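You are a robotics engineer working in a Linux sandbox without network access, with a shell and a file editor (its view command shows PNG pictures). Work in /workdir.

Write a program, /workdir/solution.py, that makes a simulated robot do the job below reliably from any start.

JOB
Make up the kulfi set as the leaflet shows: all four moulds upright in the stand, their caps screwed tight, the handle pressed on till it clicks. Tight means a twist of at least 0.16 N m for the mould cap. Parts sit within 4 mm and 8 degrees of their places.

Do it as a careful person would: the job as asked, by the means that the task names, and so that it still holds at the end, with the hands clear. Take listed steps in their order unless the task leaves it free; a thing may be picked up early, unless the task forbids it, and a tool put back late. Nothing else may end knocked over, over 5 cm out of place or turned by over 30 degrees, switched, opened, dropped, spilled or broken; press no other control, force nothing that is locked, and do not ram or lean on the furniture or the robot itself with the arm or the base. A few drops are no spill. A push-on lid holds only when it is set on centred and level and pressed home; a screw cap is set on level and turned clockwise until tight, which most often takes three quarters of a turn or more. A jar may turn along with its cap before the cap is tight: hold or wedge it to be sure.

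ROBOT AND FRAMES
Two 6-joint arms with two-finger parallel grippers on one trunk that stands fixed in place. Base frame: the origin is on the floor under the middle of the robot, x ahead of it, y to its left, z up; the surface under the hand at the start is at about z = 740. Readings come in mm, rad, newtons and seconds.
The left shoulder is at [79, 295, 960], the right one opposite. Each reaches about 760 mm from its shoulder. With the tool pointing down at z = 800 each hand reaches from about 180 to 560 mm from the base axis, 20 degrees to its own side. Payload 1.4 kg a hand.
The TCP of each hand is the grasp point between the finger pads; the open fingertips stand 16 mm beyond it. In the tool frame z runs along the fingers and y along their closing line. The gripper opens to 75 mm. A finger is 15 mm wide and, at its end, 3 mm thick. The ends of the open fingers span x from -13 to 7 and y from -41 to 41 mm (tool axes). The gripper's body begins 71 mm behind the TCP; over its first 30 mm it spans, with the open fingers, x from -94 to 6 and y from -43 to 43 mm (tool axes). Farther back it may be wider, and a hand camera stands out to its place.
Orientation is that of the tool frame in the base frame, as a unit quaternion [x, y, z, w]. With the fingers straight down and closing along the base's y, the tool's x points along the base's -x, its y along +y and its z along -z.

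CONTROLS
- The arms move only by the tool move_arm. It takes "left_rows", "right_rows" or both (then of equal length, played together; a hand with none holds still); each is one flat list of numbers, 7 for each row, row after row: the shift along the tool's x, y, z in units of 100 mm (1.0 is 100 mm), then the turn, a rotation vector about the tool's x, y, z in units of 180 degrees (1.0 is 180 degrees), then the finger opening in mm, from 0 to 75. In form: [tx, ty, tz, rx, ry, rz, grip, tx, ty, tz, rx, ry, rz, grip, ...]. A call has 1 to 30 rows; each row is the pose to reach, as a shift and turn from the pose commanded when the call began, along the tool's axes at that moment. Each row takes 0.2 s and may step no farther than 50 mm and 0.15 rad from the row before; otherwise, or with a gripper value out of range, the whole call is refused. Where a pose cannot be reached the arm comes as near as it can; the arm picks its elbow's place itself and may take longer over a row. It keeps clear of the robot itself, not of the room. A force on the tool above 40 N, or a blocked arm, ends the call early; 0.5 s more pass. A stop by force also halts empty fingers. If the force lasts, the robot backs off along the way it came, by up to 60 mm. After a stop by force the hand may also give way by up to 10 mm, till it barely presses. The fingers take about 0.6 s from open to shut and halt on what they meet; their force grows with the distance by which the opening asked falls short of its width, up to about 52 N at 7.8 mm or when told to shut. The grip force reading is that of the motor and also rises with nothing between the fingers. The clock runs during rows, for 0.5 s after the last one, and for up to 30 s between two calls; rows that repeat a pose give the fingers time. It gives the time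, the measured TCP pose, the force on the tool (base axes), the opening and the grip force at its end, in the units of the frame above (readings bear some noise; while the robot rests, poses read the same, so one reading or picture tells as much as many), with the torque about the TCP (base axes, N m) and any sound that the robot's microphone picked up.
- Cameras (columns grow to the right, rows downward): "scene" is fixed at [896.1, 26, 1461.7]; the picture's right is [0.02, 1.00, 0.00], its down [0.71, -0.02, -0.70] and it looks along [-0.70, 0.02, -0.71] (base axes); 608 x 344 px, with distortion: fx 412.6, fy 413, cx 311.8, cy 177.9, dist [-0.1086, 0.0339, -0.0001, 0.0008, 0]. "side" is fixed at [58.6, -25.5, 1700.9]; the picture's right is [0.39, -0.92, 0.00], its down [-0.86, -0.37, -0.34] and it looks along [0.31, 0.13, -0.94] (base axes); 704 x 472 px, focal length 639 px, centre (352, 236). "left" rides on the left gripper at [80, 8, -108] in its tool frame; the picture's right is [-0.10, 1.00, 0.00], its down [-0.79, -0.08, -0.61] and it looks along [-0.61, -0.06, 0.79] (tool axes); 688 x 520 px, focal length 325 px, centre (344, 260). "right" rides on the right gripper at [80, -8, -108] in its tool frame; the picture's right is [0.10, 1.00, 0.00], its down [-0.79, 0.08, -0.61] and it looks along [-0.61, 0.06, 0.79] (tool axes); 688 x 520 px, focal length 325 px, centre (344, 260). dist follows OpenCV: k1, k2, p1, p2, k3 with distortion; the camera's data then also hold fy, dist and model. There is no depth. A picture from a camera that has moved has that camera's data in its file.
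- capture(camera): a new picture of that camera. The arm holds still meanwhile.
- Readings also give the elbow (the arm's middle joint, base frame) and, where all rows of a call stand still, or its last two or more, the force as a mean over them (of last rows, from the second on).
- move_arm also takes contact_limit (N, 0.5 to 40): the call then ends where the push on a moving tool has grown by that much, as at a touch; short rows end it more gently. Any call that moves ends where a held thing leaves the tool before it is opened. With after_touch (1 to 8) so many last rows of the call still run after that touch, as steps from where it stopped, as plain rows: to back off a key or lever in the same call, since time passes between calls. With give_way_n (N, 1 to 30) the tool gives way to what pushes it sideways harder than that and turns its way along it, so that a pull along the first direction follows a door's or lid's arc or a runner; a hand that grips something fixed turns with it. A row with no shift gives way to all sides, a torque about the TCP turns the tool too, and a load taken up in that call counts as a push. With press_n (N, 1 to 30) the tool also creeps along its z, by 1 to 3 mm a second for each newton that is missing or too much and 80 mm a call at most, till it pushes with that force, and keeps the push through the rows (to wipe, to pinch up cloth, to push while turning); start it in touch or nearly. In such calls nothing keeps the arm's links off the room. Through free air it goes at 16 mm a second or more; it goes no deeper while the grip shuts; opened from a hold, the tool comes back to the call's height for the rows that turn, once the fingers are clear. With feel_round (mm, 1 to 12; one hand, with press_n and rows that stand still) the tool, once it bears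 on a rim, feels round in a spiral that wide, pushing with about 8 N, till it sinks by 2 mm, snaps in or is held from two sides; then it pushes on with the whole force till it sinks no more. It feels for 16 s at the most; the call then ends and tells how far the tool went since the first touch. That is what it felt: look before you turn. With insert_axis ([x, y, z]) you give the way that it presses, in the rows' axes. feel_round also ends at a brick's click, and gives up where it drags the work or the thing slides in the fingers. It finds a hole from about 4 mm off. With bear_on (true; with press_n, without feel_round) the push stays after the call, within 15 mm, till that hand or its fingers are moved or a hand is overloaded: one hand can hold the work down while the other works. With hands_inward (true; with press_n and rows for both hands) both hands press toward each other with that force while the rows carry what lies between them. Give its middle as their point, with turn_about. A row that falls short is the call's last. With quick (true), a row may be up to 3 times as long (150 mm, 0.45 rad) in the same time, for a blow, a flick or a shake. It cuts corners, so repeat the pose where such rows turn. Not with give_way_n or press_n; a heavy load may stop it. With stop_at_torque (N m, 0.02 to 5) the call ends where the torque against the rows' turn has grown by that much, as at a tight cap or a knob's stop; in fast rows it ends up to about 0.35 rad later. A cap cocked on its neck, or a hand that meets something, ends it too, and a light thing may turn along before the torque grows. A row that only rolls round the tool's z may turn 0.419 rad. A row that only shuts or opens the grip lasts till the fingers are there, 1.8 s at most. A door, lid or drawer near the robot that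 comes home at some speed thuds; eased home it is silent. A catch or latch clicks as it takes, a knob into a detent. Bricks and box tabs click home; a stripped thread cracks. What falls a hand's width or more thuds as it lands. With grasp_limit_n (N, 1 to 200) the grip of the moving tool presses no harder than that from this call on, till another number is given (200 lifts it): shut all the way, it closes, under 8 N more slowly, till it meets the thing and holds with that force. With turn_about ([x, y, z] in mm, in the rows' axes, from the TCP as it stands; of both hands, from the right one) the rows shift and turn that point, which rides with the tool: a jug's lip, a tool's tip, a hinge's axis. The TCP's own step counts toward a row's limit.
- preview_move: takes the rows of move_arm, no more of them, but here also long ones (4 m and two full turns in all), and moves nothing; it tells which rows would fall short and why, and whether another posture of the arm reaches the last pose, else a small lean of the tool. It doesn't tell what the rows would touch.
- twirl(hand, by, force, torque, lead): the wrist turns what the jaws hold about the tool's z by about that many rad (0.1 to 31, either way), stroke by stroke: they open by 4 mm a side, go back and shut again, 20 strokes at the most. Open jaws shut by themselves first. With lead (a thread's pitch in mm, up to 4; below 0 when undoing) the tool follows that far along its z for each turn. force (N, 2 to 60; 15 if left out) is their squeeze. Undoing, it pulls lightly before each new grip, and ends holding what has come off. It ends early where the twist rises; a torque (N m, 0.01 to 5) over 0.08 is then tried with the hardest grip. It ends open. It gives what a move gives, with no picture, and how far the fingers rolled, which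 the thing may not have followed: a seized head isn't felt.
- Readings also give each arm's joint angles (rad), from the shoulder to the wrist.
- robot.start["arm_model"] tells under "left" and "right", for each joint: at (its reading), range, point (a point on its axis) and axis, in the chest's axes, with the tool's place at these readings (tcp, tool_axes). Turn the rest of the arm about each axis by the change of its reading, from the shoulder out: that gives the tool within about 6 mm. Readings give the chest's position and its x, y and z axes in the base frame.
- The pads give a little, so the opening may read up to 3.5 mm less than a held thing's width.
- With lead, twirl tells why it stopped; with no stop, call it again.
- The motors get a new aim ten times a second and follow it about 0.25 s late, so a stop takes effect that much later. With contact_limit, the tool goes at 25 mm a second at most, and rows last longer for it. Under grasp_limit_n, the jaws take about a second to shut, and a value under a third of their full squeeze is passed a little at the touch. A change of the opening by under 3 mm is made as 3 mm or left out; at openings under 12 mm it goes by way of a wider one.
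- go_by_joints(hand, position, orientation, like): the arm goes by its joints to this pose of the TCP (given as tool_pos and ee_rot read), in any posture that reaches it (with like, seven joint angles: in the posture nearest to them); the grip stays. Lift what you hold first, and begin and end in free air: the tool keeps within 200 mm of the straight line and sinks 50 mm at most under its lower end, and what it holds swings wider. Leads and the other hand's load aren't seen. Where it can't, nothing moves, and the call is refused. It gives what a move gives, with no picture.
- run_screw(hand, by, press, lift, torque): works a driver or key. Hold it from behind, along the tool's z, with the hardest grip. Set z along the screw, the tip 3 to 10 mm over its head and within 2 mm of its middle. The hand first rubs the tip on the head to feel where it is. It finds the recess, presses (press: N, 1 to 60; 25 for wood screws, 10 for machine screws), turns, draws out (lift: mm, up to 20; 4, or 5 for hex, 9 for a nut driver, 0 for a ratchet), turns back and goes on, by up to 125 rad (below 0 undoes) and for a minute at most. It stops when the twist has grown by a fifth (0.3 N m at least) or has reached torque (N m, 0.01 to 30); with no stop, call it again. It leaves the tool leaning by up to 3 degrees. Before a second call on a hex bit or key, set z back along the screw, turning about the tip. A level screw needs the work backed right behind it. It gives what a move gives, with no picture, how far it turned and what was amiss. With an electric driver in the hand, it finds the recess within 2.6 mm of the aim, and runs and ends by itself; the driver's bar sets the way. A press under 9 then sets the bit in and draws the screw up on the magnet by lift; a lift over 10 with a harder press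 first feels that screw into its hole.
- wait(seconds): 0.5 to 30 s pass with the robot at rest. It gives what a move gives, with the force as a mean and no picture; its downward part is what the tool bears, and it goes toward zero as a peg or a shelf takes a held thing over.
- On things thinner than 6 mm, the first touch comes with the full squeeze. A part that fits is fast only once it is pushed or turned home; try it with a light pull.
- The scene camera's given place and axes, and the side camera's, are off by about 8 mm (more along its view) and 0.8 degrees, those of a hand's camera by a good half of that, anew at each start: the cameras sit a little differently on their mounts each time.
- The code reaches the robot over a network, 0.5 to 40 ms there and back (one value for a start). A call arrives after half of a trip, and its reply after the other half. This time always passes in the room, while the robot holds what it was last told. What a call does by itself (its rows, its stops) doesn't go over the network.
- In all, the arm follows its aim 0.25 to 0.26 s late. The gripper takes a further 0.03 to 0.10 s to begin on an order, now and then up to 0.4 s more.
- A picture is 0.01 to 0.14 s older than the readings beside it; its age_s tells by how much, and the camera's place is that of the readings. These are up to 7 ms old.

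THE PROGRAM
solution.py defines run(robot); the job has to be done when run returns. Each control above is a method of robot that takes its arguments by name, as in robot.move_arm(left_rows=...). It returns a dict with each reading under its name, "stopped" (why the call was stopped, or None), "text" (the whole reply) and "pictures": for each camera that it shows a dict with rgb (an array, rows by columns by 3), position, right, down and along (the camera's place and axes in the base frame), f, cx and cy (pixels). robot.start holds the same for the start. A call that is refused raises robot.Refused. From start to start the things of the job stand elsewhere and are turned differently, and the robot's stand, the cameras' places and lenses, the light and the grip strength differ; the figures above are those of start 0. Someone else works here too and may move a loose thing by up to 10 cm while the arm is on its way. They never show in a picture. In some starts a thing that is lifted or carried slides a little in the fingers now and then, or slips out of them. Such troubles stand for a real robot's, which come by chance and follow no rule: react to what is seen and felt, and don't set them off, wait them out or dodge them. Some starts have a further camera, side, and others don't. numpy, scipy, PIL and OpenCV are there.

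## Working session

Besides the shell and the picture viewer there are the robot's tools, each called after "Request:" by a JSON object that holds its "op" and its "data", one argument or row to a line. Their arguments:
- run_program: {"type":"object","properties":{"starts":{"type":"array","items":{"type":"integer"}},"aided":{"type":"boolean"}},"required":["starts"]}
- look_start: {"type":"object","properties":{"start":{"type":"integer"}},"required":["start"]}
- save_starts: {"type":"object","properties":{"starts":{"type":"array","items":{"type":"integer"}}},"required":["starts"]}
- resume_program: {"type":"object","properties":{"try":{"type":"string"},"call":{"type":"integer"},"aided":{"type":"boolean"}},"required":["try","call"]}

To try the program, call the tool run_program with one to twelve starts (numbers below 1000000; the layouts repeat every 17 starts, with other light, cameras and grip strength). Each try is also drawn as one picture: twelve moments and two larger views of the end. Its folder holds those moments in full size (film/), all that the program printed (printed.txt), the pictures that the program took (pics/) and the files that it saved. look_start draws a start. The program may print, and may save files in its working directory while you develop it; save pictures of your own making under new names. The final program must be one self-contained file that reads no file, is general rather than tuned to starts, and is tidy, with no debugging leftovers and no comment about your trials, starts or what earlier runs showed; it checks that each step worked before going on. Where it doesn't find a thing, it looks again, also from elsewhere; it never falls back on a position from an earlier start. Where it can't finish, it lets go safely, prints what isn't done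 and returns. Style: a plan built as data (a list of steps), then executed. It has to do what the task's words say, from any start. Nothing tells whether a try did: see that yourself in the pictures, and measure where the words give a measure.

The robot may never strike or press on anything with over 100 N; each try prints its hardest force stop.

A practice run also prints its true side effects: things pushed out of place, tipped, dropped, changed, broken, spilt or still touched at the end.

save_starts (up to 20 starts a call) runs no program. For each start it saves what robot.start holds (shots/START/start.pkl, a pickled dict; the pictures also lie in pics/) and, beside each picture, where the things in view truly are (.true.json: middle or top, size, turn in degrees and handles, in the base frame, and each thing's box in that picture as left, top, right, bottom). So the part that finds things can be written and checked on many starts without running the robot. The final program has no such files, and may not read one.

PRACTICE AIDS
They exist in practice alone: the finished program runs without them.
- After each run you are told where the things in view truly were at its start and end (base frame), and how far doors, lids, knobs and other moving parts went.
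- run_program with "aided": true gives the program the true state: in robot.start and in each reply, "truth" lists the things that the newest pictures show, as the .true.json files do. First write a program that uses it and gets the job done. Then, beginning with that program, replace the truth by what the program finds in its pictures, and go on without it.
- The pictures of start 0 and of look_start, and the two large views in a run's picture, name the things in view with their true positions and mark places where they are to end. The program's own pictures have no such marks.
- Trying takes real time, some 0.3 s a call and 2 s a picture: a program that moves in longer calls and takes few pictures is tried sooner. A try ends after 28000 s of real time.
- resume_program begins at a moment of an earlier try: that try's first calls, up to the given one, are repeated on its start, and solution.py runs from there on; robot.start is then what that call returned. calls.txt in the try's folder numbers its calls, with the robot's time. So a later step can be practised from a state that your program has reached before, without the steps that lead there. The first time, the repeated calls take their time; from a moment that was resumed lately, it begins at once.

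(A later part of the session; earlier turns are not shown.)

```bash
cd /workdir; cat src/10_math.py src/20_shapes.py
```

```text
"""Make up the kulfi set: moulds into the stand, caps screwed tight, handle pressed on.

The arms first calibrate themselves against the kit board with their own cameras. Every
part is then found by fitting its shape to pictures, just before it is touched, and every
step is checked afterwards. Lengths are in mm, angles in rad, poses are 4 x 4 matrices.
"""
import collections
import functools
import itertools

import cv2
import numpy as np
from scipy.optimize import least_squares
from scipy.spatial import ConvexHull
from scipy.spatial.distance import cdist
from scipy.spatial.transform import Rotation

# ---------------------------------------------------------------- geometry

UP = np.array([0.0, 0.0, 1.0])
DOWN = np.diag([-1.0, 1.0, -1.0])
DEG = np.pi / 180
norm = np.linalg.norm


def unit(v):
    v = np.asarray(v, float)
    return v / (norm(v, axis=-1, keepdims=True) + 1e-12)


def rx(a):
    c, s = np.cos(a), np.sin(a)
    return np.array([[1, 0, 0], [0, c, -s], [0, s, c]])


def ry(a):
    c, s = np.cos(a), np.sin(a)
    return np.array([[c, 0, s], [0, 1, 0], [-s, 0, c]])


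def rz(a):
    c, s = np.cos(a), np.sin(a)
    return np.array([[c, -s, 0], [s, c, 0], [0, 0, 1]])


def rotation(vector):
    return cv2.Rodrigues(np.array(vector, float))[0]


def rotvec(R):
    return Rotation.from_matrix(R).as_rotvec()


def pose(R, p):
    T = np.eye(4)
    T[:3, :3], T[:3, 3] = R, p
    return T


def shift(*p):
    return pose(np.eye(3), np.ravel(p))


def inv(T):
    return pose(T[:3, :3].T, -T[:3, :3].T @ T[:3, 3])


def apply(T, p):
    return np.asarray(p, float) @ T[:3, :3].T + T[:3, 3]


def twist(v):
    return pose(rotation(v[3:6]), v[:3])


def untwist(T):
    return np.r_[T[:3, 3], rotvec(T[:3, :3])]


def angle(a, b):
    return np.arccos(np.clip(unit(a) @ unit(b), -1, 1))


def swing(a, b):
    """The shortest rotation that takes direction a to direction b."""
    return rotation(unit(np.cross(a, b)) * angle(a, b))


def nudge(T, v, about=(0, 0, 0)):
    """T shifted by v[:3] and turned by v[3:6] about a point of its own, in base axes."""
    pivot = apply(T, about)
    return pose(rotation(v[3:6]), pivot + v[:3]) @ shift(-pivot) @ T


def raised(T, height):
    return shift(0, 0, height) @ T


def heading(T, axis=0):
    return np.arctan2(T[1, axis], T[0, axis])


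def between(path, step):
    """Points along a path, after its first, no farther apart than step in any coordinate."""
    return [a + (b - a) * s for a, b in zip(path, path[1:])
            for s in np.linspace(0, 1, 2 + int(abs(b - a).max() / step))[1:]]


def ramp(x, zero, one):
    return np.clip((x - zero) / (one - zero), 0, 1)


# ---------------------------------------------------------------- kinematics of an arm

SIDES = {"left": 1.0, "right": -1.0}
UPPER_ARM, FOREARM, FOREARM_BEND, WRIST = 264.0, 252.24, 0.2402, 73.9
WRIST_TO_TCP = np.array([43.6, 0.0, 166.6])
JOINT_MIN = np.array([-2.583, -1.536, 0.035, -1.536, 0.035, -2.059])
JOINT_MAX = np.array([3.019, 2.059, 3.054, 1.536, 3.107, 2.059])


def arm_base(side):
    return np.array([60.0, 300.0 * side, 960.0])


def forward(side, q):
    """Tool pose, the points shoulder / elbow / forearm end / wrist, and the wrist's axes."""
    yaw = rz(-side * q[0])
    shoulder = arm_base(side) + 20 * yaw[:, 0]
    elbow = shoulder + UPPER_ARM * yaw @ ry(q[1])[:, 2]
    forearm = elbow + FOREARM * yaw @ ry(q[1] + q[2] - FOREARM_BEND)[:, 2]
    pitch = yaw @ ry(q[1] + q[2] + q[3])
    wrist = forearm + WRIST * pitch[:, 2]
    R = pitch @ rx(-side * (q[4] - np.pi / 2)) @ rz(-side * q[5])
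    return pose(R, wrist + R @ WRIST_TO_TCP), np.array([shoulder, elbow, forearm, wrist]), pitch


def inverse(side, T):
    """Joint angles for a tool pose, and the room left to the nearest limit (< 0: no reach)."""
    R = T[:3, :3]
    w = T[:3, 3] - R @ WRIST_TO_TCP - arm_base(side)
    yaw = np.arctan2(w[1], w[0])
    M = rz(-yaw) @ R
    lean = np.arcsin(np.clip(M[1, 2], -1, 1))
    pitch = np.arctan2(M[0, 2], M[2, 2]) % (2 * np.pi)
    roll = (ry(pitch) @ rx(-lean)).T @ M
    out, up = np.hypot(w[0], w[1]) - 20 - WRIST * np.sin(pitch), w[2] - WRIST * np.cos(pitch)
    span = np.hypot(out, up)
    bend = np.arccos(np.clip((span**2 - UPPER_ARM**2 - FOREARM**2) / (2 * UPPER_ARM * FOREARM), -1, 1))
    q1 = np.arctan2(out, up) - np.arctan2(FOREARM * np.sin(bend), UPPER_ARM + FOREARM * np.cos(bend))
    q2 = bend + FOREARM_BEND
    q = np.array([-side * yaw, q1, q2, pitch - q1 - q2, np.pi / 2 + side * lean,
                  -side * np.arctan2(roll[1, 0], roll[0, 0])])
    return q, min((q - JOINT_MIN).min(), (JOINT_MAX - q).min(), (UPPER_ARM + FOREARM - span) / 100)


# An arm's errors: its base (6), its joints' zeros (6), its tool (6), the sag of two wrist joints (2).
ERROR_MEAN = np.r_[np.zeros(18), 0.008, 0.008]
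ERROR_SPREAD = np.r_[15, 15, 8, [0.015] * 3, [0.01] * 3, 0.05, 0.05, 0.04, [3.0] * 3, [0.01] * 3, 0.004, 0.004]
JOINT_STIFFNESS = np.array([80.0, 80.0, 80.0, 10.0, 10.0, 10.0])


def deflection(side, q, force):
    """How far the joints' aims must lie beyond q for the tool to push with a force (N, base axes)."""
    levers = np.array([forward(side, q + d)[0] - forward(side, q)[0] for d in np.eye(6) * 1e-4])[:, :3, 3] * 10
    return levers @ force / JOINT_STIFFNESS


def true_tool(side, q, error):
    """Where the tool truly is when the joints read q."""
    T, (_, _, forearm, wrist), pitch = forward(side, q)
    hand, middle = apply(T, (-40, 0, -100)), (forearm + wrist) / 2
    lever = lambda arm, axis: (axis[1] * arm[0] - axis[0] * arm[1]) * 0.0098
    sag = np.zeros(6)
    sag[3] = error[18] * lever(0.9 * (hand - forearm) + 0.6 * (middle - forearm), pitch[:, 1])
    sag[4] = error[19] * lever(0.9 * (hand - wrist), -side * pitch[:, 0])
    base = nudge(shift(arm_base(side)), error[:6]) @ shift(-arm_base(side))
    return base @ forward(side, q + error[6:12] + sag)[0] @ twist(error[12:18])


# ---------------------------------------------------------------- shapes

NOTHING, GREEN, ORANGE, RED, GREY, MIRROR, DARK = range(7)
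BLOCK_EDGES = [(i + a, (i + b) % 4 + c) for i in range(4) for a, b, c in ((0, 1, 0), (4, 1, 4), (0, 0, 4))]


def box(low, high, turn=0.0):
    quad = [(low[0], low[1]), (high[0], low[1]), (high[0], high[1]), (low[0], high[1])]
    return np.array([(x, y, z) for z in (low[2], high[2]) for x, y in quad], float) @ rz(turn).T


def corner_gap(beyond):
    """Distance to a body from how far points lie beyond its sides in each direction."""
    return norm(np.maximum(beyond, 0), axis=1) + np.minimum(beyond.max(1), 0)


class Shape:
    """A body of one colour: profiles (r, z) turned about upright axes, and convex blocks.

    solids are the simpler profiles that the hands keep clear of.
    """

    def __init__(self, name, colour, lathes=(), blocks=(), solids=()):
        self.name, self.colour = name, colour
        self.solids = [(np.array(at), *np.array(profile, float).T) for at, profile in solids]
        self.cones = np.array([(*at, *a, *b) for at, profile in lathes
                               for a, b in zip(profile, profile[1:])], float).reshape(-1, 6)
        self.planes = [ConvexHull(block).equations for block in blocks]
        points, steps, flanks = [], [], []
        for at, profile in lathes:
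            for r, z in sorted(set(profile)):
                if r > 0:
                    a = np.linspace(0, 2 * np.pi, int(np.clip(r * 2.2, 16, 110)), endpoint=False)
                    points.append(np.c_[np.cos(a), np.sin(a), 0 * a] * r + (*at, z))
                    steps.append(np.c_[-np.sin(a), np.cos(a), 0 * a] * 2 * np.pi * r / len(a))
        for block in blocks:
            for i, j in BLOCK_EDGES:
                edge = block[j] - block[i]
                n = int(np.clip(norm(edge) / 2.5, 2, 70))
                points.append(block[i] + (np.arange(n)[:, None] + 0.5) / n * edge)
                steps.append(np.tile(edge / n, (n, 1)))
        for x, y, r0, z0, r1, z1 in self.cones:
            n = int(abs(z1 - z0) / 2.5)
            flanks += [(x, y, r0 + s * (r1 - r0), z0 + s * (z1 - z0), (r1 - r0) / (z1 - z0), abs(z1 - z0) / n, side)
                       for s in (np.arange(n) + 0.5) / max(n, 1) for side in (1, -1)]
        self.points, self.steps = np.vstack(points), np.vstack(steps)
        self.flanks = np.array(flanks).reshape(-1, 7)
        low, high = self.points.min(0), self.points.max(0)
        self.centre, self.radius = (low + high) / 2, norm(high - low) / 2 + 1

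    def outline(self, eye):
        """Points on all edges and on the flanks as seen from eye, each with a step along its line."""
        x, y, r, z, slope, dz, side = self.flanks.T
        ex, ey = eye[0] - x, eye[1] - y
        graze = np.clip((r + slope * (eye[2] - z)) / (np.hypot(ex, ey) + 1e-9), -1, 1)
        a = np.arctan2(ey, ex) + side * np.arccos(graze)
        c, s = np.cos(a), np.sin(a)
        return (np.vstack([self.points, np.c_[x + r * c, y + r * s, z]]),
                np.vstack([self.steps, np.c_[slope * c * dz, slope * s * dz, dz]]))

    def depth(self, eye, rays):
        """How far each ray from eye goes before it meets the body."""
        result = np.full(len(rays), np.inf)
        to_centre = self.centre - eye
        near = np.flatnonzero(to_centre @ to_centre - (rays @ to_centre) ** 2 < self.radius**2)
        d, best = rays[near], result[near]
        with np.errstate(all="ignore"):
            if len(self.cones):
                x, y, r0, z0, r1, z1 = self.cones.T
                height = np.where(abs(z1 - z0) < 0.02, 0.02, z1 - z0)
                slope = (r1 - r0) / height
                ex, ey, er = eye[0] - x, eye[1] - y, r0 + slope * (eye[2] - z0)
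                dx, dy, dz = d[:, :1], d[:, 1:2], d[:, 2:]
                a, b = dx * dx + dy * dy - (slope * dz) ** 2, ex * dx + ey * dy - er * slope * dz
                root = np.sqrt(b * b - a * (ex * ex + ey * ey - er * er))
                for t in ((-b - root) / a, (-b + root) / a):
                    s = (eye[2] + t * dz - z0) / height
                    best = np.minimum(best, np.where((s >= 0) & (s <= 1) & (t > 0), t, np.inf).min(1))
            for planes in self.planes:
                rate = d @ planes[:, :3].T
                t = -(planes[:, :3] @ eye + planes[:, 3]) / rate
                enter, leave = np.where(rate < 0, t, -np.inf).max(1), np.where(rate > 0, t, np.inf).min(1)
                best = np.minimum(best, np.where((enter < leave) & (enter > 0), enter, np.inf))
        result[near] = best
        return result

    def gap(self, points):
        """How far each point is from the body."""
        gaps = []
        for at, r, z in self.solids:
            out = np.hypot(*(points[:, :2] - at).T) - np.interp(points[:, 2], z, r)
            gaps.append(corner_gap(np.c_[out, np.maximum(z[0] - points[:, 2], points[:, 2] - z[-1])]))
        return np.min(gaps, 0)


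TABLE_Z, BOARD_Z = 740.0, 752.0
BOARD_HALF = np.array([150.0, 320.0])
MIDDLE = (0, 0)
RING_TURNS = np.array([45, 135, 225, 315]) * DEG
RINGS = [(54 * np.cos(a), 54 * np.sin(a)) for a in RING_TURNS]
STAND_RADIUS, CUP_FLOOR, RING_TOP, PEG_TOP = 80.2, 3.0, 43.6, 54.0
MOULD_LENGTH, CAP_HEIGHT, HANDLE_LENGTH = 96.5, 16.0, 97.4
MOULD_PROFILE = [(0, 0), (10.8, 0), (20.6, 80.7), (20.6, 84.5), (19.6, 85), (19.6, MOULD_LENGTH), (0, MOULD_LENGTH)]
CAP_PROFILE = [(0, 0.5), (24.1, 0.5), (24.1, 15.1), (23.6, 15.6), (0, 15.6)]
HANDLE_PROFILE = [(0, 0), (9, 0), (9, 12.6), (6.2, 19.5), (6.2, 71.9), (13.2, 78.4), (13.2, 92),
                  (9.4, HANDLE_LENGTH), (0, HANDLE_LENGTH)]

TABLE = Shape("table", GREY, blocks=[box((150, -900, TABLE_Z - 5), (900, 900, TABLE_Z))])
# The robot's own fixed parts as boxes: the bar under the arms, the two shoulders, the post.
TRUNK = np.array([[(-80, -433.3, 793.5), (162, 433.3, 857)], [(0, 240, 857), (120, 360, 1020)],
                  [(0, -360, 857), (120, -240, 1020)], [(-60, -40, 857), (20, 40, 1700)]], float)
BAR = Shape("bar", DARK, blocks=[box(*TRUNK[0])])
BOARD = Shape("kit board", GREEN, blocks=[box((-147.8, -317.8, -1), (147.8, 317.8, -0.5))])
STAND = Shape(
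    "stand", ORANGE,
    [(MIDDLE, [(STAND_RADIUS, 1.8), (STAND_RADIUS, 2.8), (0, 2.8)]),
     (MIDDLE, [(9.3, 2.8), (9.3, RING_TOP), (4, RING_TOP), (4, PEG_TOP), (0, PEG_TOP)])]
    + [(at, [(16.25, 39), (21.8, 39), (21.8, RING_TOP), (16.25, RING_TOP), (16.25, 39)]) for at in RINGS],
    [block for a in RING_TURNS
     for block in (box((5, -2.7, 39), (33, 2.7, RING_TOP), a), box((72.1, -3.8, 2.8), (75, 3.8, 39), a))],
    [(MIDDLE, [(STAND_RADIUS, 0), (STAND_RADIUS, 3)]), (MIDDLE, [(30, 0), (30, RING_TOP)]),
     (MIDDLE, [(4, 0), (4, PEG_TOP)])] + [(at, [(22, 0), (22, RING_TOP)]) for at in RINGS])
MOULD = Shape("mould", MIRROR, [(MIDDLE, MOULD_PROFILE)],
              solids=[(MIDDLE, [(10.8, 0), (20.6, 80.7), (20.6, MOULD_LENGTH)])])
CAP = Shape("cap", RED, [(MIDDLE, CAP_PROFILE)], solids=[(MIDDLE, [(24.3, 0), (24.3, CAP_HEIGHT)])])
HANDLE = Shape("handle", ORANGE, [(MIDDLE, HANDLE_PROFILE)],
               solids=[(MIDDLE, [(9, 0), (9, 13), (6.5, 22), (6.5, 64), (13.2, 77), (13.2, HANDLE_LENGTH)])])

# How a loose part lies on a level surface: the angle of its axis from upright, the height of its middle.
RESTING = {STAND: (0.0, STAND.centre[2]), CAP: (0.0, CAP.centre[2]),
           MOULD: (83 * DEG, 16.3), HANDLE: (87.3 * DEG, 11.5)}

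# The board has four cradles of low chocks for the moulds, and a stud.
CRADLES = [(x, y) for x in (-66.5, 68.5) for y in (190, 265)]
CHOCKS = np.array([(x + dx, y + side * dy, 3.5) for x, y in CRADLES for dx, dy in ((-30, 15), (20, 20.5))
                   for side in (1, -1)] + [(-84, -193, 5)])

# A finger's cross-sections along the tool: z, back edge x, inner face y, outer face y.
FINGER_FRONT = 4.9
FINGER_SECTIONS = np.array([(14, -7.5, -0.3, 2.2), (-12.5, -31.3, 0.7, 7.05),
                            (-46, -66.5, 4.5, 21.2), (-62, -90, 4.5, 26)])


def finger(side, first, last):
    quads = [[(FINGER_FRONT, side * inner, z), (FINGER_FRONT, side * outer, z),
              (back, side * outer, z), (back, side * inner, z)] for z, back, inner, outer in FINGER_SECTIONS]
    return Shape("finger", DARK, blocks=[np.array(quads[i] + quads[i + 1]) for i in range(first, last)])


FINGERS = {side: (finger(side, 0, 2), finger(side, 2, 3)) for side in (1, -1)}
GRIPPER_BODY = Shape("gripper", DARK, blocks=[box((-92, -70, -130), (6, 70, -56))])


def gripper_parts(tool, opening, weight=0):
    parts = [(GRIPPER_BODY, tool, 0)]
    for side, (tip, root) in FINGERS.items():
        at = tool @ shift(0, side * opening / 2, 0)
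        parts += [(tip, at, weight), (root, at, 0)]
    return parts


@functools.lru_cache(None)
def hand_balls(side, opening):
    """Balls (x, y, z, radius; tool frame) that cover the fingers, the gripper and its camera."""
    balls = []
    for z in (15, 9, 2, -6, -15, -25, -35, -46, -55, -63):
        back, *faces = (np.interp(-z, -FINGER_SECTIONS[:, 0], column) for column in FINGER_SECTIONS.T[1:])
        balls += [(x, way * (opening / 2 + y), z, 0) for way in (1, -1) for y in faces
                  for x in np.linspace(FINGER_FRONT + 1, back - 1, 3 + int(-back / 15))]
    balls += [(x, y, -83, 14) for x in np.linspace(-82, -6, 5) for y in np.linspace(-36, 36, 5)]
    balls += [(-43.6, 0, z, 38) for z in (-115, -145)]
    balls += [(x, side * 8, -108, 9) for x in (10, 25, 40, 55)] + [(84, side * 8, -113, 20)]
    return np.array(balls, float)
```

```bash
cd /workdir; cat src/30_vision.py
```

```text
# ---------------------------------------------------------------- pictures

MAP_CELL = 2.5
MAP = np.dstack(np.meshgrid(np.arange(110, 760, MAP_CELL), np.arange(-640, 720, MAP_CELL), indexing="ij"))


class Picture:
    """One picture, free of distortion and colour cast, with a map for each colour of the kit."""

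    def __init__(self, data, on_hand):
        self.focal = np.array([data["f"], data.get("fy", data["f"])])
        self.middle = np.array([data["cx"], data["cy"]]) - 0.5
        self.rgb = np.ascontiguousarray(data["rgb"])
        if data.get("dist") is not None:
            K = np.vstack([np.c_[np.diag(self.focal), self.middle], UP])
            self.rgb = cv2.undistort(self.rgb, K, np.array(data["dist"], float))
        axes = Rotation.from_matrix(np.c_[data["right"], data["down"], data["along"]]).as_matrix()
        self.camera = pose(axes, data["position"])
        self.own_parts = []
        image = cv2.GaussianBlur(self.rgb.astype(np.float32) / 255, (0, 0), 0.7)
        self.size = np.array(image.shape[1::-1])
        if on_hand:
            cast = np.median(image[450:505, 260:430].reshape(-1, 3), 0)
        else:
            top = image.max(2)
            cast = image[(top - image.min(2) < 0.3 * top) & (top > 0.12) & (top < 0.9)].mean(0)
        image *= cast.mean() / cast
        self.tones = np.sqrt(image)
        hue, sat, val = cv2.split(cv2.cvtColor(cv2.GaussianBlur(image, (0, 0), 0.6), cv2.COLOR_RGB2HSV))
        hue = np.where(hue > 270, hue - 360, hue)
        green = ramp(hue, 75, 100) * ramp(hue, 195, 175) * ramp(sat, 0.08, 0.17) * ramp(val, 0.6, 0.45)
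        orange = ramp(hue, 10, 17) * ramp(hue, 55, 45) * ramp(sat, 0.38, 0.56) * ramp(val, 0.08, 0.15)
        red = ramp(hue, 17, 10) * ramp(hue, -35, -22) * ramp(sat, 0.25, 0.4) * ramp(val, 0.06, 0.12)
        plain = np.clip(1 - green - orange - red, 0, 1)
        grey, dark = plain * ramp(val, 0.1, 0.35), plain * ramp(val, 0.36, 0.26)
        self.colours = [m.astype(np.float32) for m in (0 * hue, green, orange, red, grey, grey, dark)]

    def project(self, points):
        return points[..., :2] / np.maximum(points[..., 2:], 1.0) * self.focal + self.middle

    def inside(self, pixels, margin=3):
        return ((pixels > margin) & (pixels < self.size - 1 - margin)).all(-1)

    @staticmethod
    def read(image, pixels):
        pixels = pixels.astype(np.float32)
        return cv2.remap(image, pixels[..., 0], pixels[..., 1], cv2.INTER_LINEAR, borderMode=cv2.BORDER_REPLICATE)

    def cast(self, scene, pixels):
        """Depth, index and colour of what a scene (in the camera's frame) shows at these pixels."""
        rays = unit(np.c_[(pixels - self.middle) / self.focal, np.ones(len(pixels))])
        depths = np.array([shape.depth(inv(T)[:3, 3], rays @ T[:3, :3]) for shape, T, _ in scene]
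                          + [np.full(len(rays), 1e4)])
        first = depths.argmin(0)
        return depths.min(0), first, np.array([shape.colour for shape, _, _ in scene] + [NOTHING])[first]

    def render(self, scene, cell):
        """The colours that a scene ought to show, in cells of so many pixels."""
        columns, rows = (np.arange(n // cell) * cell + (cell - 1) / 2 for n in self.size)
        pixels = np.dstack(np.meshgrid(columns, rows))
        return self.cast(scene, pixels.reshape(-1, 2))[2].reshape(pixels.shape[:2])

    def displacement(self, scene, colour, cell=4, reach=25):
        """By how many pixels what has this colour lies off the place where the scene puts it."""
        drawn = (self.render(scene, cell) == colour).astype(np.float32)
        seen = cv2.resize(self.colours[colour], drawn.shape[::-1], interpolation=cv2.INTER_AREA)
        pattern = 1.5 * drawn - 0.5 * cv2.dilate(drawn, np.ones((7, 7), np.uint8))
        scores = cv2.matchTemplate(np.pad(seen, reach), pattern, cv2.TM_CCORR)
        return (np.array(cv2.minMaxLoc(scores)[3]) - reach) * cell

    def from_above(self, image, z):
        """An image of this picture's size, laid onto the map of the table at height z."""
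        seen = apply(inv(self.camera), np.dstack([MAP, np.full(MAP.shape[:2], z)]))
        pixels = self.project(seen)
        return self.read(image, pixels) * (self.inside(pixels) & (seen[..., 2] > 30))

    def edges(self, scene, index):
        """The edge points of one body of the scene that ought to show, with the colours beside them."""
        shape, T, _ = scene[index]
        points, steps = shape.outline(inv(T)[:3, 3])
        seen = apply(T, points)
        pixels = self.project(seen)
        steps = self.project(apply(T, points + steps)) - pixels
        length = norm(steps, axis=1)
        keep = np.flatnonzero((seen[:, 2] > 15) & self.inside(pixels) & (length > 0.3))
        normals, far = unit(np.c_[-steps[keep, 1], steps[keep, 0]]), norm(seen[keep], axis=1)
        (da, ia, ca), (db, ib, cb) = (self.cast(scene, pixels[keep] + s * normals) for s in (-0.4, 0.4))
        shows = ((np.where(da < db, ia, ib) == index) & (abs(np.minimum(da, db) - far) < 7)
                 & (np.maximum(da, db) > far - 1.5) & ((ca != cb) | (abs(da - db) > 8)))
        keep = keep[shows]
        return dict(points=points[keep], pixels=pixels[keep], normals=normals[shows], before=ca[shows],
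                    after=cb[shows], share=np.minimum(length[keep] / 4, 1))

    def match(self, edges, span):
        """For each edge point: the offset along its normal of the best real edge, and how sure it is."""
        offsets = np.arange(-span - 3, span + 4.0)
        rows = np.arange(len(edges["pixels"]))
        at = edges["pixels"][:, None] + edges["normals"][:, None] * offsets[:, None]
        tones = self.read(self.tones, at)
        slope = norm(tones[:, 3:-1] - tones[:, 1:-3], axis=2)
        colours = np.array([self.read(m, at) for m in self.colours])
        behind, ahead = (colours[..., :-6] + colours[..., 1:-5]) / 2, (colours[..., 6:] + colours[..., 5:-1]) / 2
        a, b = edges["before"], edges["after"]
        change = (behind - ahead)[a, rows] + (ahead - behind)[b, rows]
        fits = np.where((a == b)[:, None], 0.5 * (behind * ahead)[a, rows], change / ((a > 0) * 1.0 + (b > 0))[:, None])
        any_colour = 0.35 * ((a == MIRROR) | (b == MIRROR))[:, None]
        fits = any_colour + (1 - any_colour) * np.clip(fits, 0, 1)
        low, mid, high = slope[:, :-2], slope[:, 1:-1], slope[:, 2:]
        score = (mid >= low) * (mid > high) * fits * mid / (mid + 0.04)
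        best = (score * np.exp(-0.7 * (offsets[3:-3] / span) ** 2)).argmax(1)
        low, mid, high, score = (m[rows, best] for m in (low, mid, high, score))
        fine = np.clip((low - high) / np.minimum(2 * (low - 2 * mid + high), -1e-6), -0.5, 0.5)
        return offsets[3:-3][best] + fine, np.where(score > 0.12, score, 0)


class Fit:
    """Fits parameters x so that the bodies' edges lie on the edges in the pictures.

    layout(x) gives for each picture a list of (shape, pose in the camera's frame, weight); bodies of
    weight 0 only hide others. x is drawn toward 0 with the given spread. found is the number of
    outline points that were met, share their part of those that ought to show.
    """

    def __init__(self, pictures, layout, spread, spans, start=None):
        spread = np.asarray(spread, float)
        self.x = np.zeros(len(spread)) if start is None else np.array(start, float)
        self.covariance, self.found, self.share = np.diag(spread**2), 0.0, 0.0
        for span in spans:
            self.lines = []
            for view, (picture, scene) in enumerate(zip(pictures, layout(self.x))):
                for index, (_, _, weight) in enumerate(scene):
                    edges = picture.edges(scene, index) if weight else None
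                    if edges and len(edges["share"]):
                        offset, score = picture.match(edges, span)
                        self.lines.append(dict(edges, view=view, index=index, score=score * weight,
                                               aim=(edges["pixels"] * edges["normals"]).sum(1) + offset))
            if not self.lines:
                return
            misses = lambda x: self.misses(pictures, layout(x))
            weights, miss = self.joined("score") * self.joined("share"), misses(self.x)
            J = np.array([(misses(self.x + d) - miss) * 1e3 for d in np.diag(spread * 1e-3)]).T
            step = np.zeros(len(spread))
            for scale in np.geomspace(max(span * 0.6, 1), max(span * 0.15, 0.7), 6):
                w = weights / (1 + ((miss + J @ step) / scale) ** 2) ** 2 / (2 * scale) ** 2
                H = J.T @ (J * w[:, None]) + np.eye(len(spread))
                step = -np.linalg.solve(H, J.T @ (w * miss) + self.x / spread)
            self.x = self.x + step * spread
        self.covariance = np.linalg.inv(H) * np.outer(spread, spread)
        self.met = (abs(misses(self.x)) < 2) & (weights > 0)
        outline = self.joined("share") * (self.joined("before") != self.joined("after"))
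        self.found = outline[self.met].sum()
        self.share = self.found / max(outline.sum(), 1)

    def joined(self, key):
        return np.concatenate([line[key] for line in self.lines])

    def misses(self, pictures, scenes):
        pixels = np.vstack([pictures[line["view"]].project(apply(scenes[line["view"]][line["index"]][1], line["points"]))
                            for line in self.lines])
        return (pixels * self.joined("normals")).sum(1) - self.joined("aim")


def in_view(picture, bodies, camera=None):
    """Bodies given in the base frame, as a scene for this picture, with the hand that took it."""
    to_camera = inv(picture.camera if camera is None else camera)
    return [(shape, to_camera @ T, weight) for shape, T, weight in bodies] + picture.own_parts


def fit_body(pictures, shape, T, spread, backdrop, spans=(16, 8, 4, 3)):
    """Fits one body near pose T. The bodies of the backdrop may hide it or lie behind it."""
    fixed = [in_view(picture, backdrop) for picture in pictures]
    to_cameras = [inv(picture.camera) for picture in pictures]

    def layout(x):
        moved = nudge(T, x, shape.centre)
        return [[(shape, to_camera @ moved, 1)] + rest for to_camera, rest in zip(to_cameras, fixed)]

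    fit = Fit(pictures, layout, spread, spans)
    fit.pose = nudge(T, fit.x, shape.centre)
    return fit


def presence(pictures, shape, T, backdrop):
    """How much of a body's colour shows where it would make a difference, from 0 to 1."""
    inner = shape.points * (0.6, 0.6, 1)
    inner[:, 2] = np.clip(inner[:, 2], 3, inner[:, 2].max() - 3)
    votes = []
    for picture in pictures:
        scene = in_view(picture, [(shape, T, 0)] + backdrop)
        seen = apply(scene[0][1], inner)
        pixels = picture.project(seen)
        pixels = pixels[picture.inside(pixels) & (seen[:, 2] > 15)]
        if len(pixels):
            telling = (picture.cast(scene, pixels)[1] == 0) & (picture.cast(scene[1:], pixels)[2] != shape.colour)
            colours = [shape.colour, DARK] if shape.colour == MIRROR else [shape.colour]
            votes += list(np.max([picture.read(picture.colours[c], pixels[None])[0] for c in colours], 0)[telling])
    return np.mean(votes) if len(votes) > 10 else None


@functools.lru_cache(None)
def footprint(shape, tilt, turn):
    """A filter for the map that answers 1 to this body's outline from above and 0 to a wider patch."""
    half = int((shape.radius + 14) / MAP_CELL)
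    steps = np.arange(-half, half + 1) * MAP_CELL
    R = rz(turn) @ ry(tilt)
    rays = unit(np.array([(x, y, -5000) for x in steps for y in steps])) @ R
    inside = np.isfinite(shape.depth(shape.centre + 5000 * R[2], rays)).reshape(len(steps), -1).astype(np.uint8)
    around = cv2.dilate(inside, np.ones((9, 9), np.uint8)) - cv2.dilate(inside, np.ones((3, 3), np.uint8))
    return (inside / inside.sum() - around / around.sum()).astype(np.float32)


def search(evidence, shape, tilt, turns, most):
    """The likeliest places of a body on a map of evidence: (score, x and y, turn), the best first."""
    scores = np.array([cv2.filter2D(evidence.astype(np.float32), -1, footprint(shape, tilt, turn),
                                    borderType=cv2.BORDER_CONSTANT) for turn in turns])
    best, places = scores.max(0), []
    for _ in range(most):
        cell = np.unravel_index(best.argmax(), best.shape)
        places.append((best[cell], MAP[cell], turns[scores[:, cell[0], cell[1]].argmax()]))
        best = np.where(norm(MAP - MAP[cell], axis=2) < 36, -1, best)
    return places
```

```bash
cd /workdir; cat src/40_arm.py src/50_world.py
```

```text
# ---------------------------------------------------------------- an arm and its camera

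OPEN = 75.0
ROW_MM, ROW_RAD, MOST_ROWS = 40.0, 0.13, 28
# A small, dying tremor that leaves each joint in the middle of its friction.
TREMOR = np.outer([(1 - i / 10) * (-1) ** i for i in range(10)], [7, 14, -14, 14, 10, 10]) * 1e-3
MOST_TRIM = 0.03


class Failed(Exception):
    """A step did not work out."""


def camera_mount(side):
    axes = [[-0.0975 * side, -0.7869, -0.6093], [0.9952, -0.0773 * side, -0.0594 * side], [0, -0.6122, 0.7906]]
    return pose(Rotation.from_matrix(axes).as_matrix(), (79.5, 7.8 * side, -108.2))


class Arm:
    """Moves one arm in true, calibrated poses and takes pictures with its camera.

    The joints are soft springs with friction: trim is how far their aims lie beyond the posture
    that is wanted. held is a part, posed in the tool's frame. Both arms share the newest reply.
    """

    def __init__(self, robot, name, reply):
        self.robot, self.name, self.side, self.reply = robot, name, SIDES[name], reply
        self.forget()
        self.command, self.trim, self.grip, self.held = self.read_pose(), np.zeros(6), OPEN, None

    def forget(self):
        """Drops the calibration."""
        self.error, self.error_covariance = ERROR_MEAN, np.diag(ERROR_SPREAD**2)
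        self.mount, self.sightings = camera_mount(self.side), []

    # readings
    def reading(self, key):
        return np.array(self.reply[f"{self.name}_{key}"], float)

    def read_pose(self):
        T = forward(self.side, self.reading("joint angles")[[0, 1, 3, 4, 5, 6]])[0]
        return pose(T[:3, :3], self.reading("tool_pos"))

    def joints(self):
        return inverse(self.side, self.read_pose())[0]

    def opening(self):
        return float(self.reading("grip_width"))

    def tool(self, q=None):
        return true_tool(self.side, self.joints() if q is None else q, self.error)

    def holding(self):
        """Where the held part is, in the base frame."""
        return self.tool() @ self.held.pose

    def balls(self, q, opening):
        """Centres and radii of balls that cover the hand, the wrist and the forearm at these joints."""
        _, (_, elbow, forearm, wrist), pitch = forward(self.side, q)
        hand = hand_balls(self.side, round(opening))
        links = np.array([wrist, wrist - 45 * pitch[:, 0], *np.linspace(forearm, elbow, 4)])
        return np.vstack([apply(self.tool(q), hand[:, :3]), links]), np.r_[hand[:, 3], [45] * len(links)]

    def gap_to(self, other, q, other_q=None):
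        """The gap between this arm and the other one, at these joints. Fingers may come nearer to fingers."""
        here, radii = self.balls(q, self.grip)
        there, others = other.balls(other.joints() if other_q is None else other_q, other.grip)
        return (cdist(here, there) - radii[:, None] - others + 10 * np.outer(radii == 0, others == 0)).min()

    def solve(self, T, rounds=3):
        """The joint readings at which the tool truly is at T, and the room left to the limits."""
        aim = T
        for _ in range(rounds):
            q = inverse(self.side, aim)[0]
            aim = forward(self.side, q)[0] @ inv(self.tool(q)) @ T
        return inverse(self.side, aim)

    # motion
    def send(self, aims, **options):
        """Plays poses (as the joints read them) as rows."""
        for first in range(0, len(aims), MOST_ROWS):
            part = aims[first:first + MOST_ROWS]
            steps = [untwist(inv(self.command) @ T) for T in part]
            rows = [float(v) for s in steps for v in (*s[:3] / 100, *s[3:] / np.pi, self.grip)]
            self.reply.update(self.robot.move_arm(**{f"{self.name}_rows": rows}, **options))
            trouble = self.reply["stopped"] or ("out of reach" if "out of reach" in self.reply["text"] else None)
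            if trouble:
                self.command, self.trim = self.read_pose(), np.zeros(6)
                raise Failed(f"the {self.name} arm stopped: {trouble}")
            self.command = part[-1]

    def play(self, postures, mm=ROW_MM, rad=ROW_RAD, rest=0):
        """Moves the aim straight from posture to posture in short enough rows, then rests for some rows."""
        rows, last = [], self.command
        for aim in (forward(self.side, q)[0] for q in postures):
            step = untwist(inv(last) @ aim)
            n = max(1, int(np.ceil(max(norm(step[:3]) / mm, norm(step[3:]) / rad))))
            rows += [last @ twist(step * (i + 1) / n) for i in range(n)]
            last = aim
        self.send(rows + [last] * rest)

    def aim_for(self, T, force=(0, 0, 0)):
        """The joints' aims that bring the tool to a true pose and make it push there with a force."""
        q, room = self.solve(T)
        if room < 0:
            raise Failed(f"the {self.name} arm cannot reach {T[:3, 3].round()}")
        return q + self.trim + deflection(self.side, q, force)

    def line(self, *goals, force=(0, 0, 0), **pace):
        """Moves the tool in straight lines through true poses."""
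        self.play([self.aim_for(T, force) for T in goals], **pace)

    def follow(self, path):
        """Moves through postures, straight in joint space."""
        self.trim = np.zeros(6)
        self.play(between([self.joints()] + path, 0.11), mm=46, rad=0.145, rest=1)

    def settle(self, T, within=0.8, tries=3):
        """Moves gently to T and works the joints' friction out. Tells how far off the tool still rests."""
        for _ in range(tries):
            aim = self.aim_for(T)
            self.play([aim, *(aim + TREMOR), aim], mm=12, rest=1)
            off = norm((self.tool() - T)[:3, 3])
            if off < within:
                break
            self.trim = np.clip(self.trim + 0.7 * (self.solve(T)[0] - self.joints()), -MOST_TRIM, MOST_TRIM)
        return off

    def regain(self):
        """Finds the commanded pose again after a stop: in free air and without friction, it is where the tool rests."""
        aim = inverse(self.side, self.command)[0]
        self.play([*(aim + TREMOR), aim], mm=12, rest=1)
        self.command = self.read_pose()

    def set_grip(self, opening, squeeze=200):
        self.grip = float(opening)
        self.send([self.command] * 3, grasp_limit_n=squeeze)

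    # camera
    def look(self):
        picture = Picture(self.robot.capture(camera=self.name)["pictures"][self.name], on_hand=True)
        picture.camera = self.tool() @ self.mount
        picture.own_parts = gripper_parts(inv(self.mount), self.opening())
        return picture

    def fit_mount(self, pictures):
        """Finds how the camera sits on the hand from the outline of the fingers."""
        nominal = camera_mount(self.side)
        layout = lambda x: [gripper_parts(inv(nominal @ twist(x)), self.opening(), 1)] * len(pictures)
        fits = [Fit(pictures, layout, [3.5] * 3 + [0.003] * 3, (20, 12, 6, 3, 3), (0, dy, 0, 0, 0, 0))
                for dy in (0, -4, 4)]
        self.mount = nominal @ twist(max(fits, key=lambda fit: fit.found).x)

    def camera_doubt(self, q):
        """Covariance of the camera's pose at these joints, in its own frame."""
        base = inv(self.tool(q) @ self.mount)
        J = np.array([untwist(base @ true_tool(self.side, q, self.error + d) @ self.mount) * 100
                      for d in np.diag(ERROR_SPREAD / 100)]).T / ERROR_SPREAD
        return J @ self.error_covariance @ J.T + np.diag([0.7] * 3 + [0.002] * 3) ** 2

    def add_sighting(self, camera, covariance):
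        """Notes the measured pose of the camera with the arm as it stands."""
        floor = np.diag([0.4] * 3 + [0.0015] * 3) ** 2
        self.sightings.append((self.joints(), inv(camera), np.linalg.inv(np.linalg.cholesky(covariance + floor))))

    def fit_errors(self):
        def misses(z):
            error = ERROR_MEAN + z * ERROR_SPREAD
            return np.concatenate([z] + [white @ untwist(seen @ true_tool(self.side, q, error) @ self.mount)
                                         for q, seen, white in self.sightings])

        result = least_squares(misses, (self.error - ERROR_MEAN) / ERROR_SPREAD, loss="soft_l1", f_scale=2.0, max_nfev=8)
        self.error = ERROR_MEAN + result.x * ERROR_SPREAD
        self.error_covariance = np.linalg.inv(result.jac.T @ result.jac) * np.outer(ERROR_SPREAD, ERROR_SPREAD)


# ---------------------------------------------------------------- the table, and ways to handle what is on it

def grasps(height, behind, *leans):
    """Tool poses in a part's frame: aimed at a height on its axis, leaning from that axis by so many degrees."""
    return [pose(ry(-lean * DEG) @ DOWN, (0, 0, height)) @ shift(0, 0, -behind) for lean in leans]


# How a part is taken: the opening before, the widths and the squeeze when it is held, and the grasps
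# for fitting it to the stand and for only carrying it, the handiest first.
Grip = collections.namedtuple("Grip", "opening widths squeeze fitting carrying")
GRIPS = {MOULD: Grip(62, (36, 44), 35, grasps(82, 6, 63, 70, 75, 56, -50),
                     grasps(82, 6, 83, -83, 70, 100, -100, -65, 56, 115, -115, -50)),
         CAP: Grip(64, (43, 50), 200, grasps(8, 10.5, 0), grasps(8, 10.5, 0, 15, -15, -25, 28, -34, 38, 50, 62)),
         HANDLE: Grip(46, (9, 29), 200, grasps(85, 6, -55, 62, -65, 72),
                      grasps(45, 6, 87, -87, 70, -70, 105, -105, 55, -55, 120, -120) + grasps(85, 6, 87, -87, 120, -120)),
         STAND: Grip(30, (3, 21), 200, [], grasps(47, 14, 10, 20, 30, 0))}
SPINS = np.arange(0, 360, 15) * DEG
# The height of a part's lower end over the stand's foot, when it is home and when it just begins to enter.
HOME = {MOULD: CUP_FLOOR, CAP: 88.5, HANDLE: RING_TOP}
ENTRY = {MOULD: RING_TOP, CAP: 100.5, HANDLE: PEG_TOP}
APPROACH, HOVER = 45.0, 15.0
SCREW_REACH, SET_REACH, NEAREST_STAND = 455.0, 505.0, 345.0

Hold = collections.namedtuple("Hold", "cost arm pick")


class Part:
    """A thing of the kit. home tells that it has been screwed tight or has clicked on."""

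    def __init__(self, shape, T):
        self.shape, self.pose, self.home = shape, T, False

    def middle(self):
        return apply(self.pose, self.shape.centre)


def lying(shape, xy, turn, floor=BOARD_Z):
    """The pose of a part at rest on a level surface."""
    tilt, height = RESTING[shape]
    return pose(rz(turn) @ ry(tilt), (*xy, floor + height)) @ shift(-shape.centre)


def travel_in(shape):
    """From how far above its home a part is brought straight down."""
    return ENTRY[shape] - HOME[shape] + HOVER


def backed(T, distance=APPROACH):
    return T @ shift(0, 0, -distance)


def aligned(tool, held, goal):
    """The tool pose next to this one that lays the axis of the held part on that of the goal."""
    now = tool @ held
    return pose(swing(now[:3, 2], goal[:3, 2]), goal[:3, 3]) @ shift(-now[:3, 3]) @ tool


def strain(arm, T):
    """A small cost for a wrist that is bent or rolled far from its middle."""
    q = inverse(arm.side, T)[0]
    return 0.2 * (q[4] - np.pi / 2) ** 2 + 0.05 * q[5] ** 2


def trunk_gap(points):
    return np.min([corner_gap(np.maximum(low - points, points - high)) for low, high in TRUNK], 0)


def spare_reach(arms, T):
    """With the stand at pose T, by how much each ring is in reach: of one arm to screw, of both to set caps."""
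    rings = apply(T, [(*at, 0) for at in RINGS])[:, :2]
    spans = np.array([norm(rings - (arm_base(arm.side) + arm.error[:3])[:2], axis=1) for arm in arms])
    return min(SCREW_REACH - spans.min(0).max(), SET_REACH - spans.max())


class World:
    """The board, the stand, the loose parts, and the parts fitted to the stand by (shape, ring)."""

    def __init__(self, board, stand):
        self.board, self.stand = Part(BOARD, board), Part(STAND, stand)
        self.loose, self.fitted = [], {}

    def parts(self, without=()):
        return [part for part in (self.stand, *self.loose, *self.fitted.values()) if part not in without]

    def backdrop(self, *without):
        bodies = [part for part in (self.board, *self.parts()) if part not in without]
        return [(TABLE, np.eye(4), 0), (BAR, np.eye(4), 0)] + [(part.shape, part.pose, 0) for part in bodies]

    def seat(self, shape, ring, heights=HOME):
        return self.stand.pose @ shift(*(MIDDLE if ring is None else RINGS[ring]), heights[shape])

    def move(self, part, T):
        step = T @ inv(part.pose)
        for each in [part, *(self.fitted.values() if part is self.stand else ())]:
            each.pose = step @ each.pose

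    def beyond_board(self, points):
        return (abs(apply(inv(self.board.pose), points)[..., :2]) - BOARD_HALF).max(-1)

    def floor(self, points):
        return np.where(self.beyond_board(points) < 3, BOARD_Z, TABLE_Z)

    # clearance
    def gaps(self, points, without=()):
        """How far each point is from the robot's trunk, the leaflet, the chocks and the parts.

        The leaflet leans back somewhere beyond the board, so that room is shunned rather than barred.
        """
        on_board = apply(inv(self.board.pose), points)
        leaflet = (BOARD_HALF[0] + 17 + 0.55 * on_board[:, 2] - on_board[:, 0]) * 0.87
        gaps = [trunk_gap(points) - 4, np.maximum(leaflet, 7.5 + 0.15 * leaflet),
                norm(on_board[:, None] - CHOCKS, axis=2).min(1) - 3]
        for part in self.parts(without):
            if norm(points - part.middle(), axis=1).min() < part.shape.radius + 80:
                gaps.append(part.shape.gap(apply(inv(part.pose), points)))
        return np.min(gaps, 0)

    def clearance(self, arm, q, opening, held=None, without=()):
        """The least gap round the hand, the wrist and a held part. The floor may come a little nearer."""
        T, as_read, (points, radii) = arm.tool(q), forward(arm.side, q)[0], arm.balls(q, opening)
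        if held:
            skin = apply(T @ held.pose, held.shape.points[::7])
            points, radii = np.vstack([points, skin]), np.r_[radii, np.zeros(len(skin))]
        gaps = [self.gaps(points, without), points[:, 2] - self.floor(points) + 5,
                trunk_gap(apply(as_read @ inv(T), points)) - 8]
        return (np.min(gaps, 0) - radii).min()

    def risk(self, arm, poses, opening, without=()):
        """Grows as reach or clearance gets tight on a way through these poses; infinite where it is barred."""
        if min(inverse(arm.side, T)[1] for T in poses) < -0.15:
            return np.inf
        worst = 0.0
        for T in poses:
            q, room = arm.solve(T, 1)
            gap = self.clearance(arm, q, opening, without=without) if room > 0.09 else -1
            if gap < 1:
                return np.inf
            worst = max(worst, ramp(room, 0.4, 0.09) ** 2 + 2 * ramp(gap, 9, 1) ** 2)
        return worst

    def route(self, arm, goal, other):
        """Postures that take the arm to a goal posture over everything and past the other arm, lifting from the shoulder."""
        start, best = arm.joints(), (-np.inf, None)
        lifted = lambda q, by: q - by * np.eye(6)[1]
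        clear = lambda q: min(self.clearance(arm, q, arm.opening(), arm.held), arm.gap_to(other, q))
        ends = clear(start), clear(goal)
        for first, last in sorted(itertools.product((0, 0.14, 0.3, 0.5), repeat=2), key=sum):
            path = [lifted(start, first), lifted(goal, last), goal]
            spare = min(clear(q) - min(25, ends[0] + 60 * norm(q - start), ends[1] + 60 * norm(q - goal))
                        for q in between([start] + path, 0.05))
            if spare > -2:
                return path
            best = max(best, (spare, path), key=lambda option: option[0])
        if best[0] < -18:
            raise Failed(f"no free way for the {arm.name} arm")
        return best[1]

    # grasps
    def best_spin(self, arm, shape, T, grasp, entry=0.0, without=()):
        """Cost and tool pose of the best way round for a grasp on a part at T, which it enters from entry above."""
        best = (np.inf, None)
        for spin in SPINS[::6] if shape is STAND else SPINS:
            tool = T @ pose(rz(spin), np.zeros(3)) @ grasp
            level = abs(tool[2, 1]) if abs(T[2, 2]) < 0.6 else 0.0
            if tool[2, 2] < -0.2 and level < 0.55:
                poses = [tool, backed(tool), backed(tool, 15)] + [raised(tool, h) for h in (entry / 2, entry) if entry]
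                cost = self.risk(arm, poses, GRIPS[shape].opening, without) + 3 * level**2 + strain(arm, tool)
                best = min(best, (cost, tool), key=lambda option: option[0])
        return best

    def transfer(self, arms, part, goal, choice, entry=0.0, at=None):
        """The best Hold, from a choice of grasps, that takes a part (as it lies, or from at) to a goal, or None."""
        holds = []
        for arm, (rank, grasp) in itertools.product(arms, enumerate(choice)):
            least = min([hold.cost for hold in holds], default=np.inf) - 0.08 * rank
            if least > 0:
                cost, pick = self.best_spin(arm, part.shape, part.pose if at is None else at, grasp, without=[part])
                if cost < least:
                    cost += self.best_spin(arm, part.shape, goal, grasp, entry, [part])[0]
                    holds.append(Hold(cost + 0.08 * rank, arm, pick))
        return min((hold for hold in holds if hold.cost < np.inf), key=lambda hold: hold.cost, default=None)

    def fitting(self, arms, part, ring, at=None):
        shape = part.shape
        return self.transfer(arms, part, self.seat(shape, ring), GRIPS[shape].fitting, travel_in(shape), at)

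    # free places
    def board_grid(self, margin, pitch):
        xs, ys = (np.arange(-half, half + 1, pitch) for half in BOARD_HALF - margin)
        return apply(self.board.pose, [(x, y, 0) for x in xs for y in ys])[:, :2]

    def spots(self, part, shunned=None):
        """Poses in which a part could be set aside, the handiest first, away from a shunned pose of the stand."""
        shape, spots = part.shape, []
        if shape is MOULD:
            spots = [lying(shape, apply(self.board.pose, (*at, 0))[:2], heading(self.board.pose)) for at in CRADLES]
            spots = [T for T in spots if all(norm(other.middle() - apply(T, shape.centre)) > 60
                                             for other in self.parts([part]))]
        flat = []
        for xy in self.board_grid(shape.radius + 5, 30):
            side = min(SIDES.values(), key=lambda side: norm(xy - arm_base(side)[:2]))
            out = xy - arm_base(side)[:2]
            for turn in (0,) if shape is CAP else (0, 180, 90, -90):
                T = lying(shape, xy, np.arctan2(out[1], out[0]) + turn * DEG)
                gap = self.gaps(apply(T, shape.points[::5]), [part]).min()
                if gap > 15 and (shunned is None or norm(xy - shunned[:2, 3]) > STAND_RADIUS + shape.radius + 25):
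                    flat.append((abs(norm(out) - 330) + 0.1 * norm(xy - part.middle()[:2]) + 4 * max(45 - gap, 0), T))
        return spots + [T for _, T in sorted(flat, key=lambda spot: spot[0])]

    def in_the_way(self, T):
        """The loose parts that would touch the stand at pose T."""
        return [part for part in self.loose
                if norm(apply(inv(T) @ part.pose, part.shape.points)[:, :2], axis=1).min() < STAND_RADIUS + 10]

    def work_places(self, arms):
        """Poses for the stand that bring its rings well within reach, the least trouble first."""
        places = []
        for xy in self.board_grid(STAND_RADIUS - 16, 8):
            T = pose(self.stand.pose[:3, :3], (*xy, BOARD_Z))
            if xy[0] > NEAREST_STAND and norm(apply(self.board.pose, CHOCKS)[:, :2] - xy, axis=1).min() > STAND_RADIUS + 15:
                overhang = max(self.beyond_board(T[:3, 3]) + STAND_RADIUS, 0)
                places.append((max(20 - spare_reach(arms, T), 0) + 0.15 * norm(xy - self.stand.pose[:2, 3])
                               + 0.5 * overhang + 8 * len(self.in_the_way(T)), T))
        return [T for _, T in sorted(places, key=lambda place: place[0])]
```

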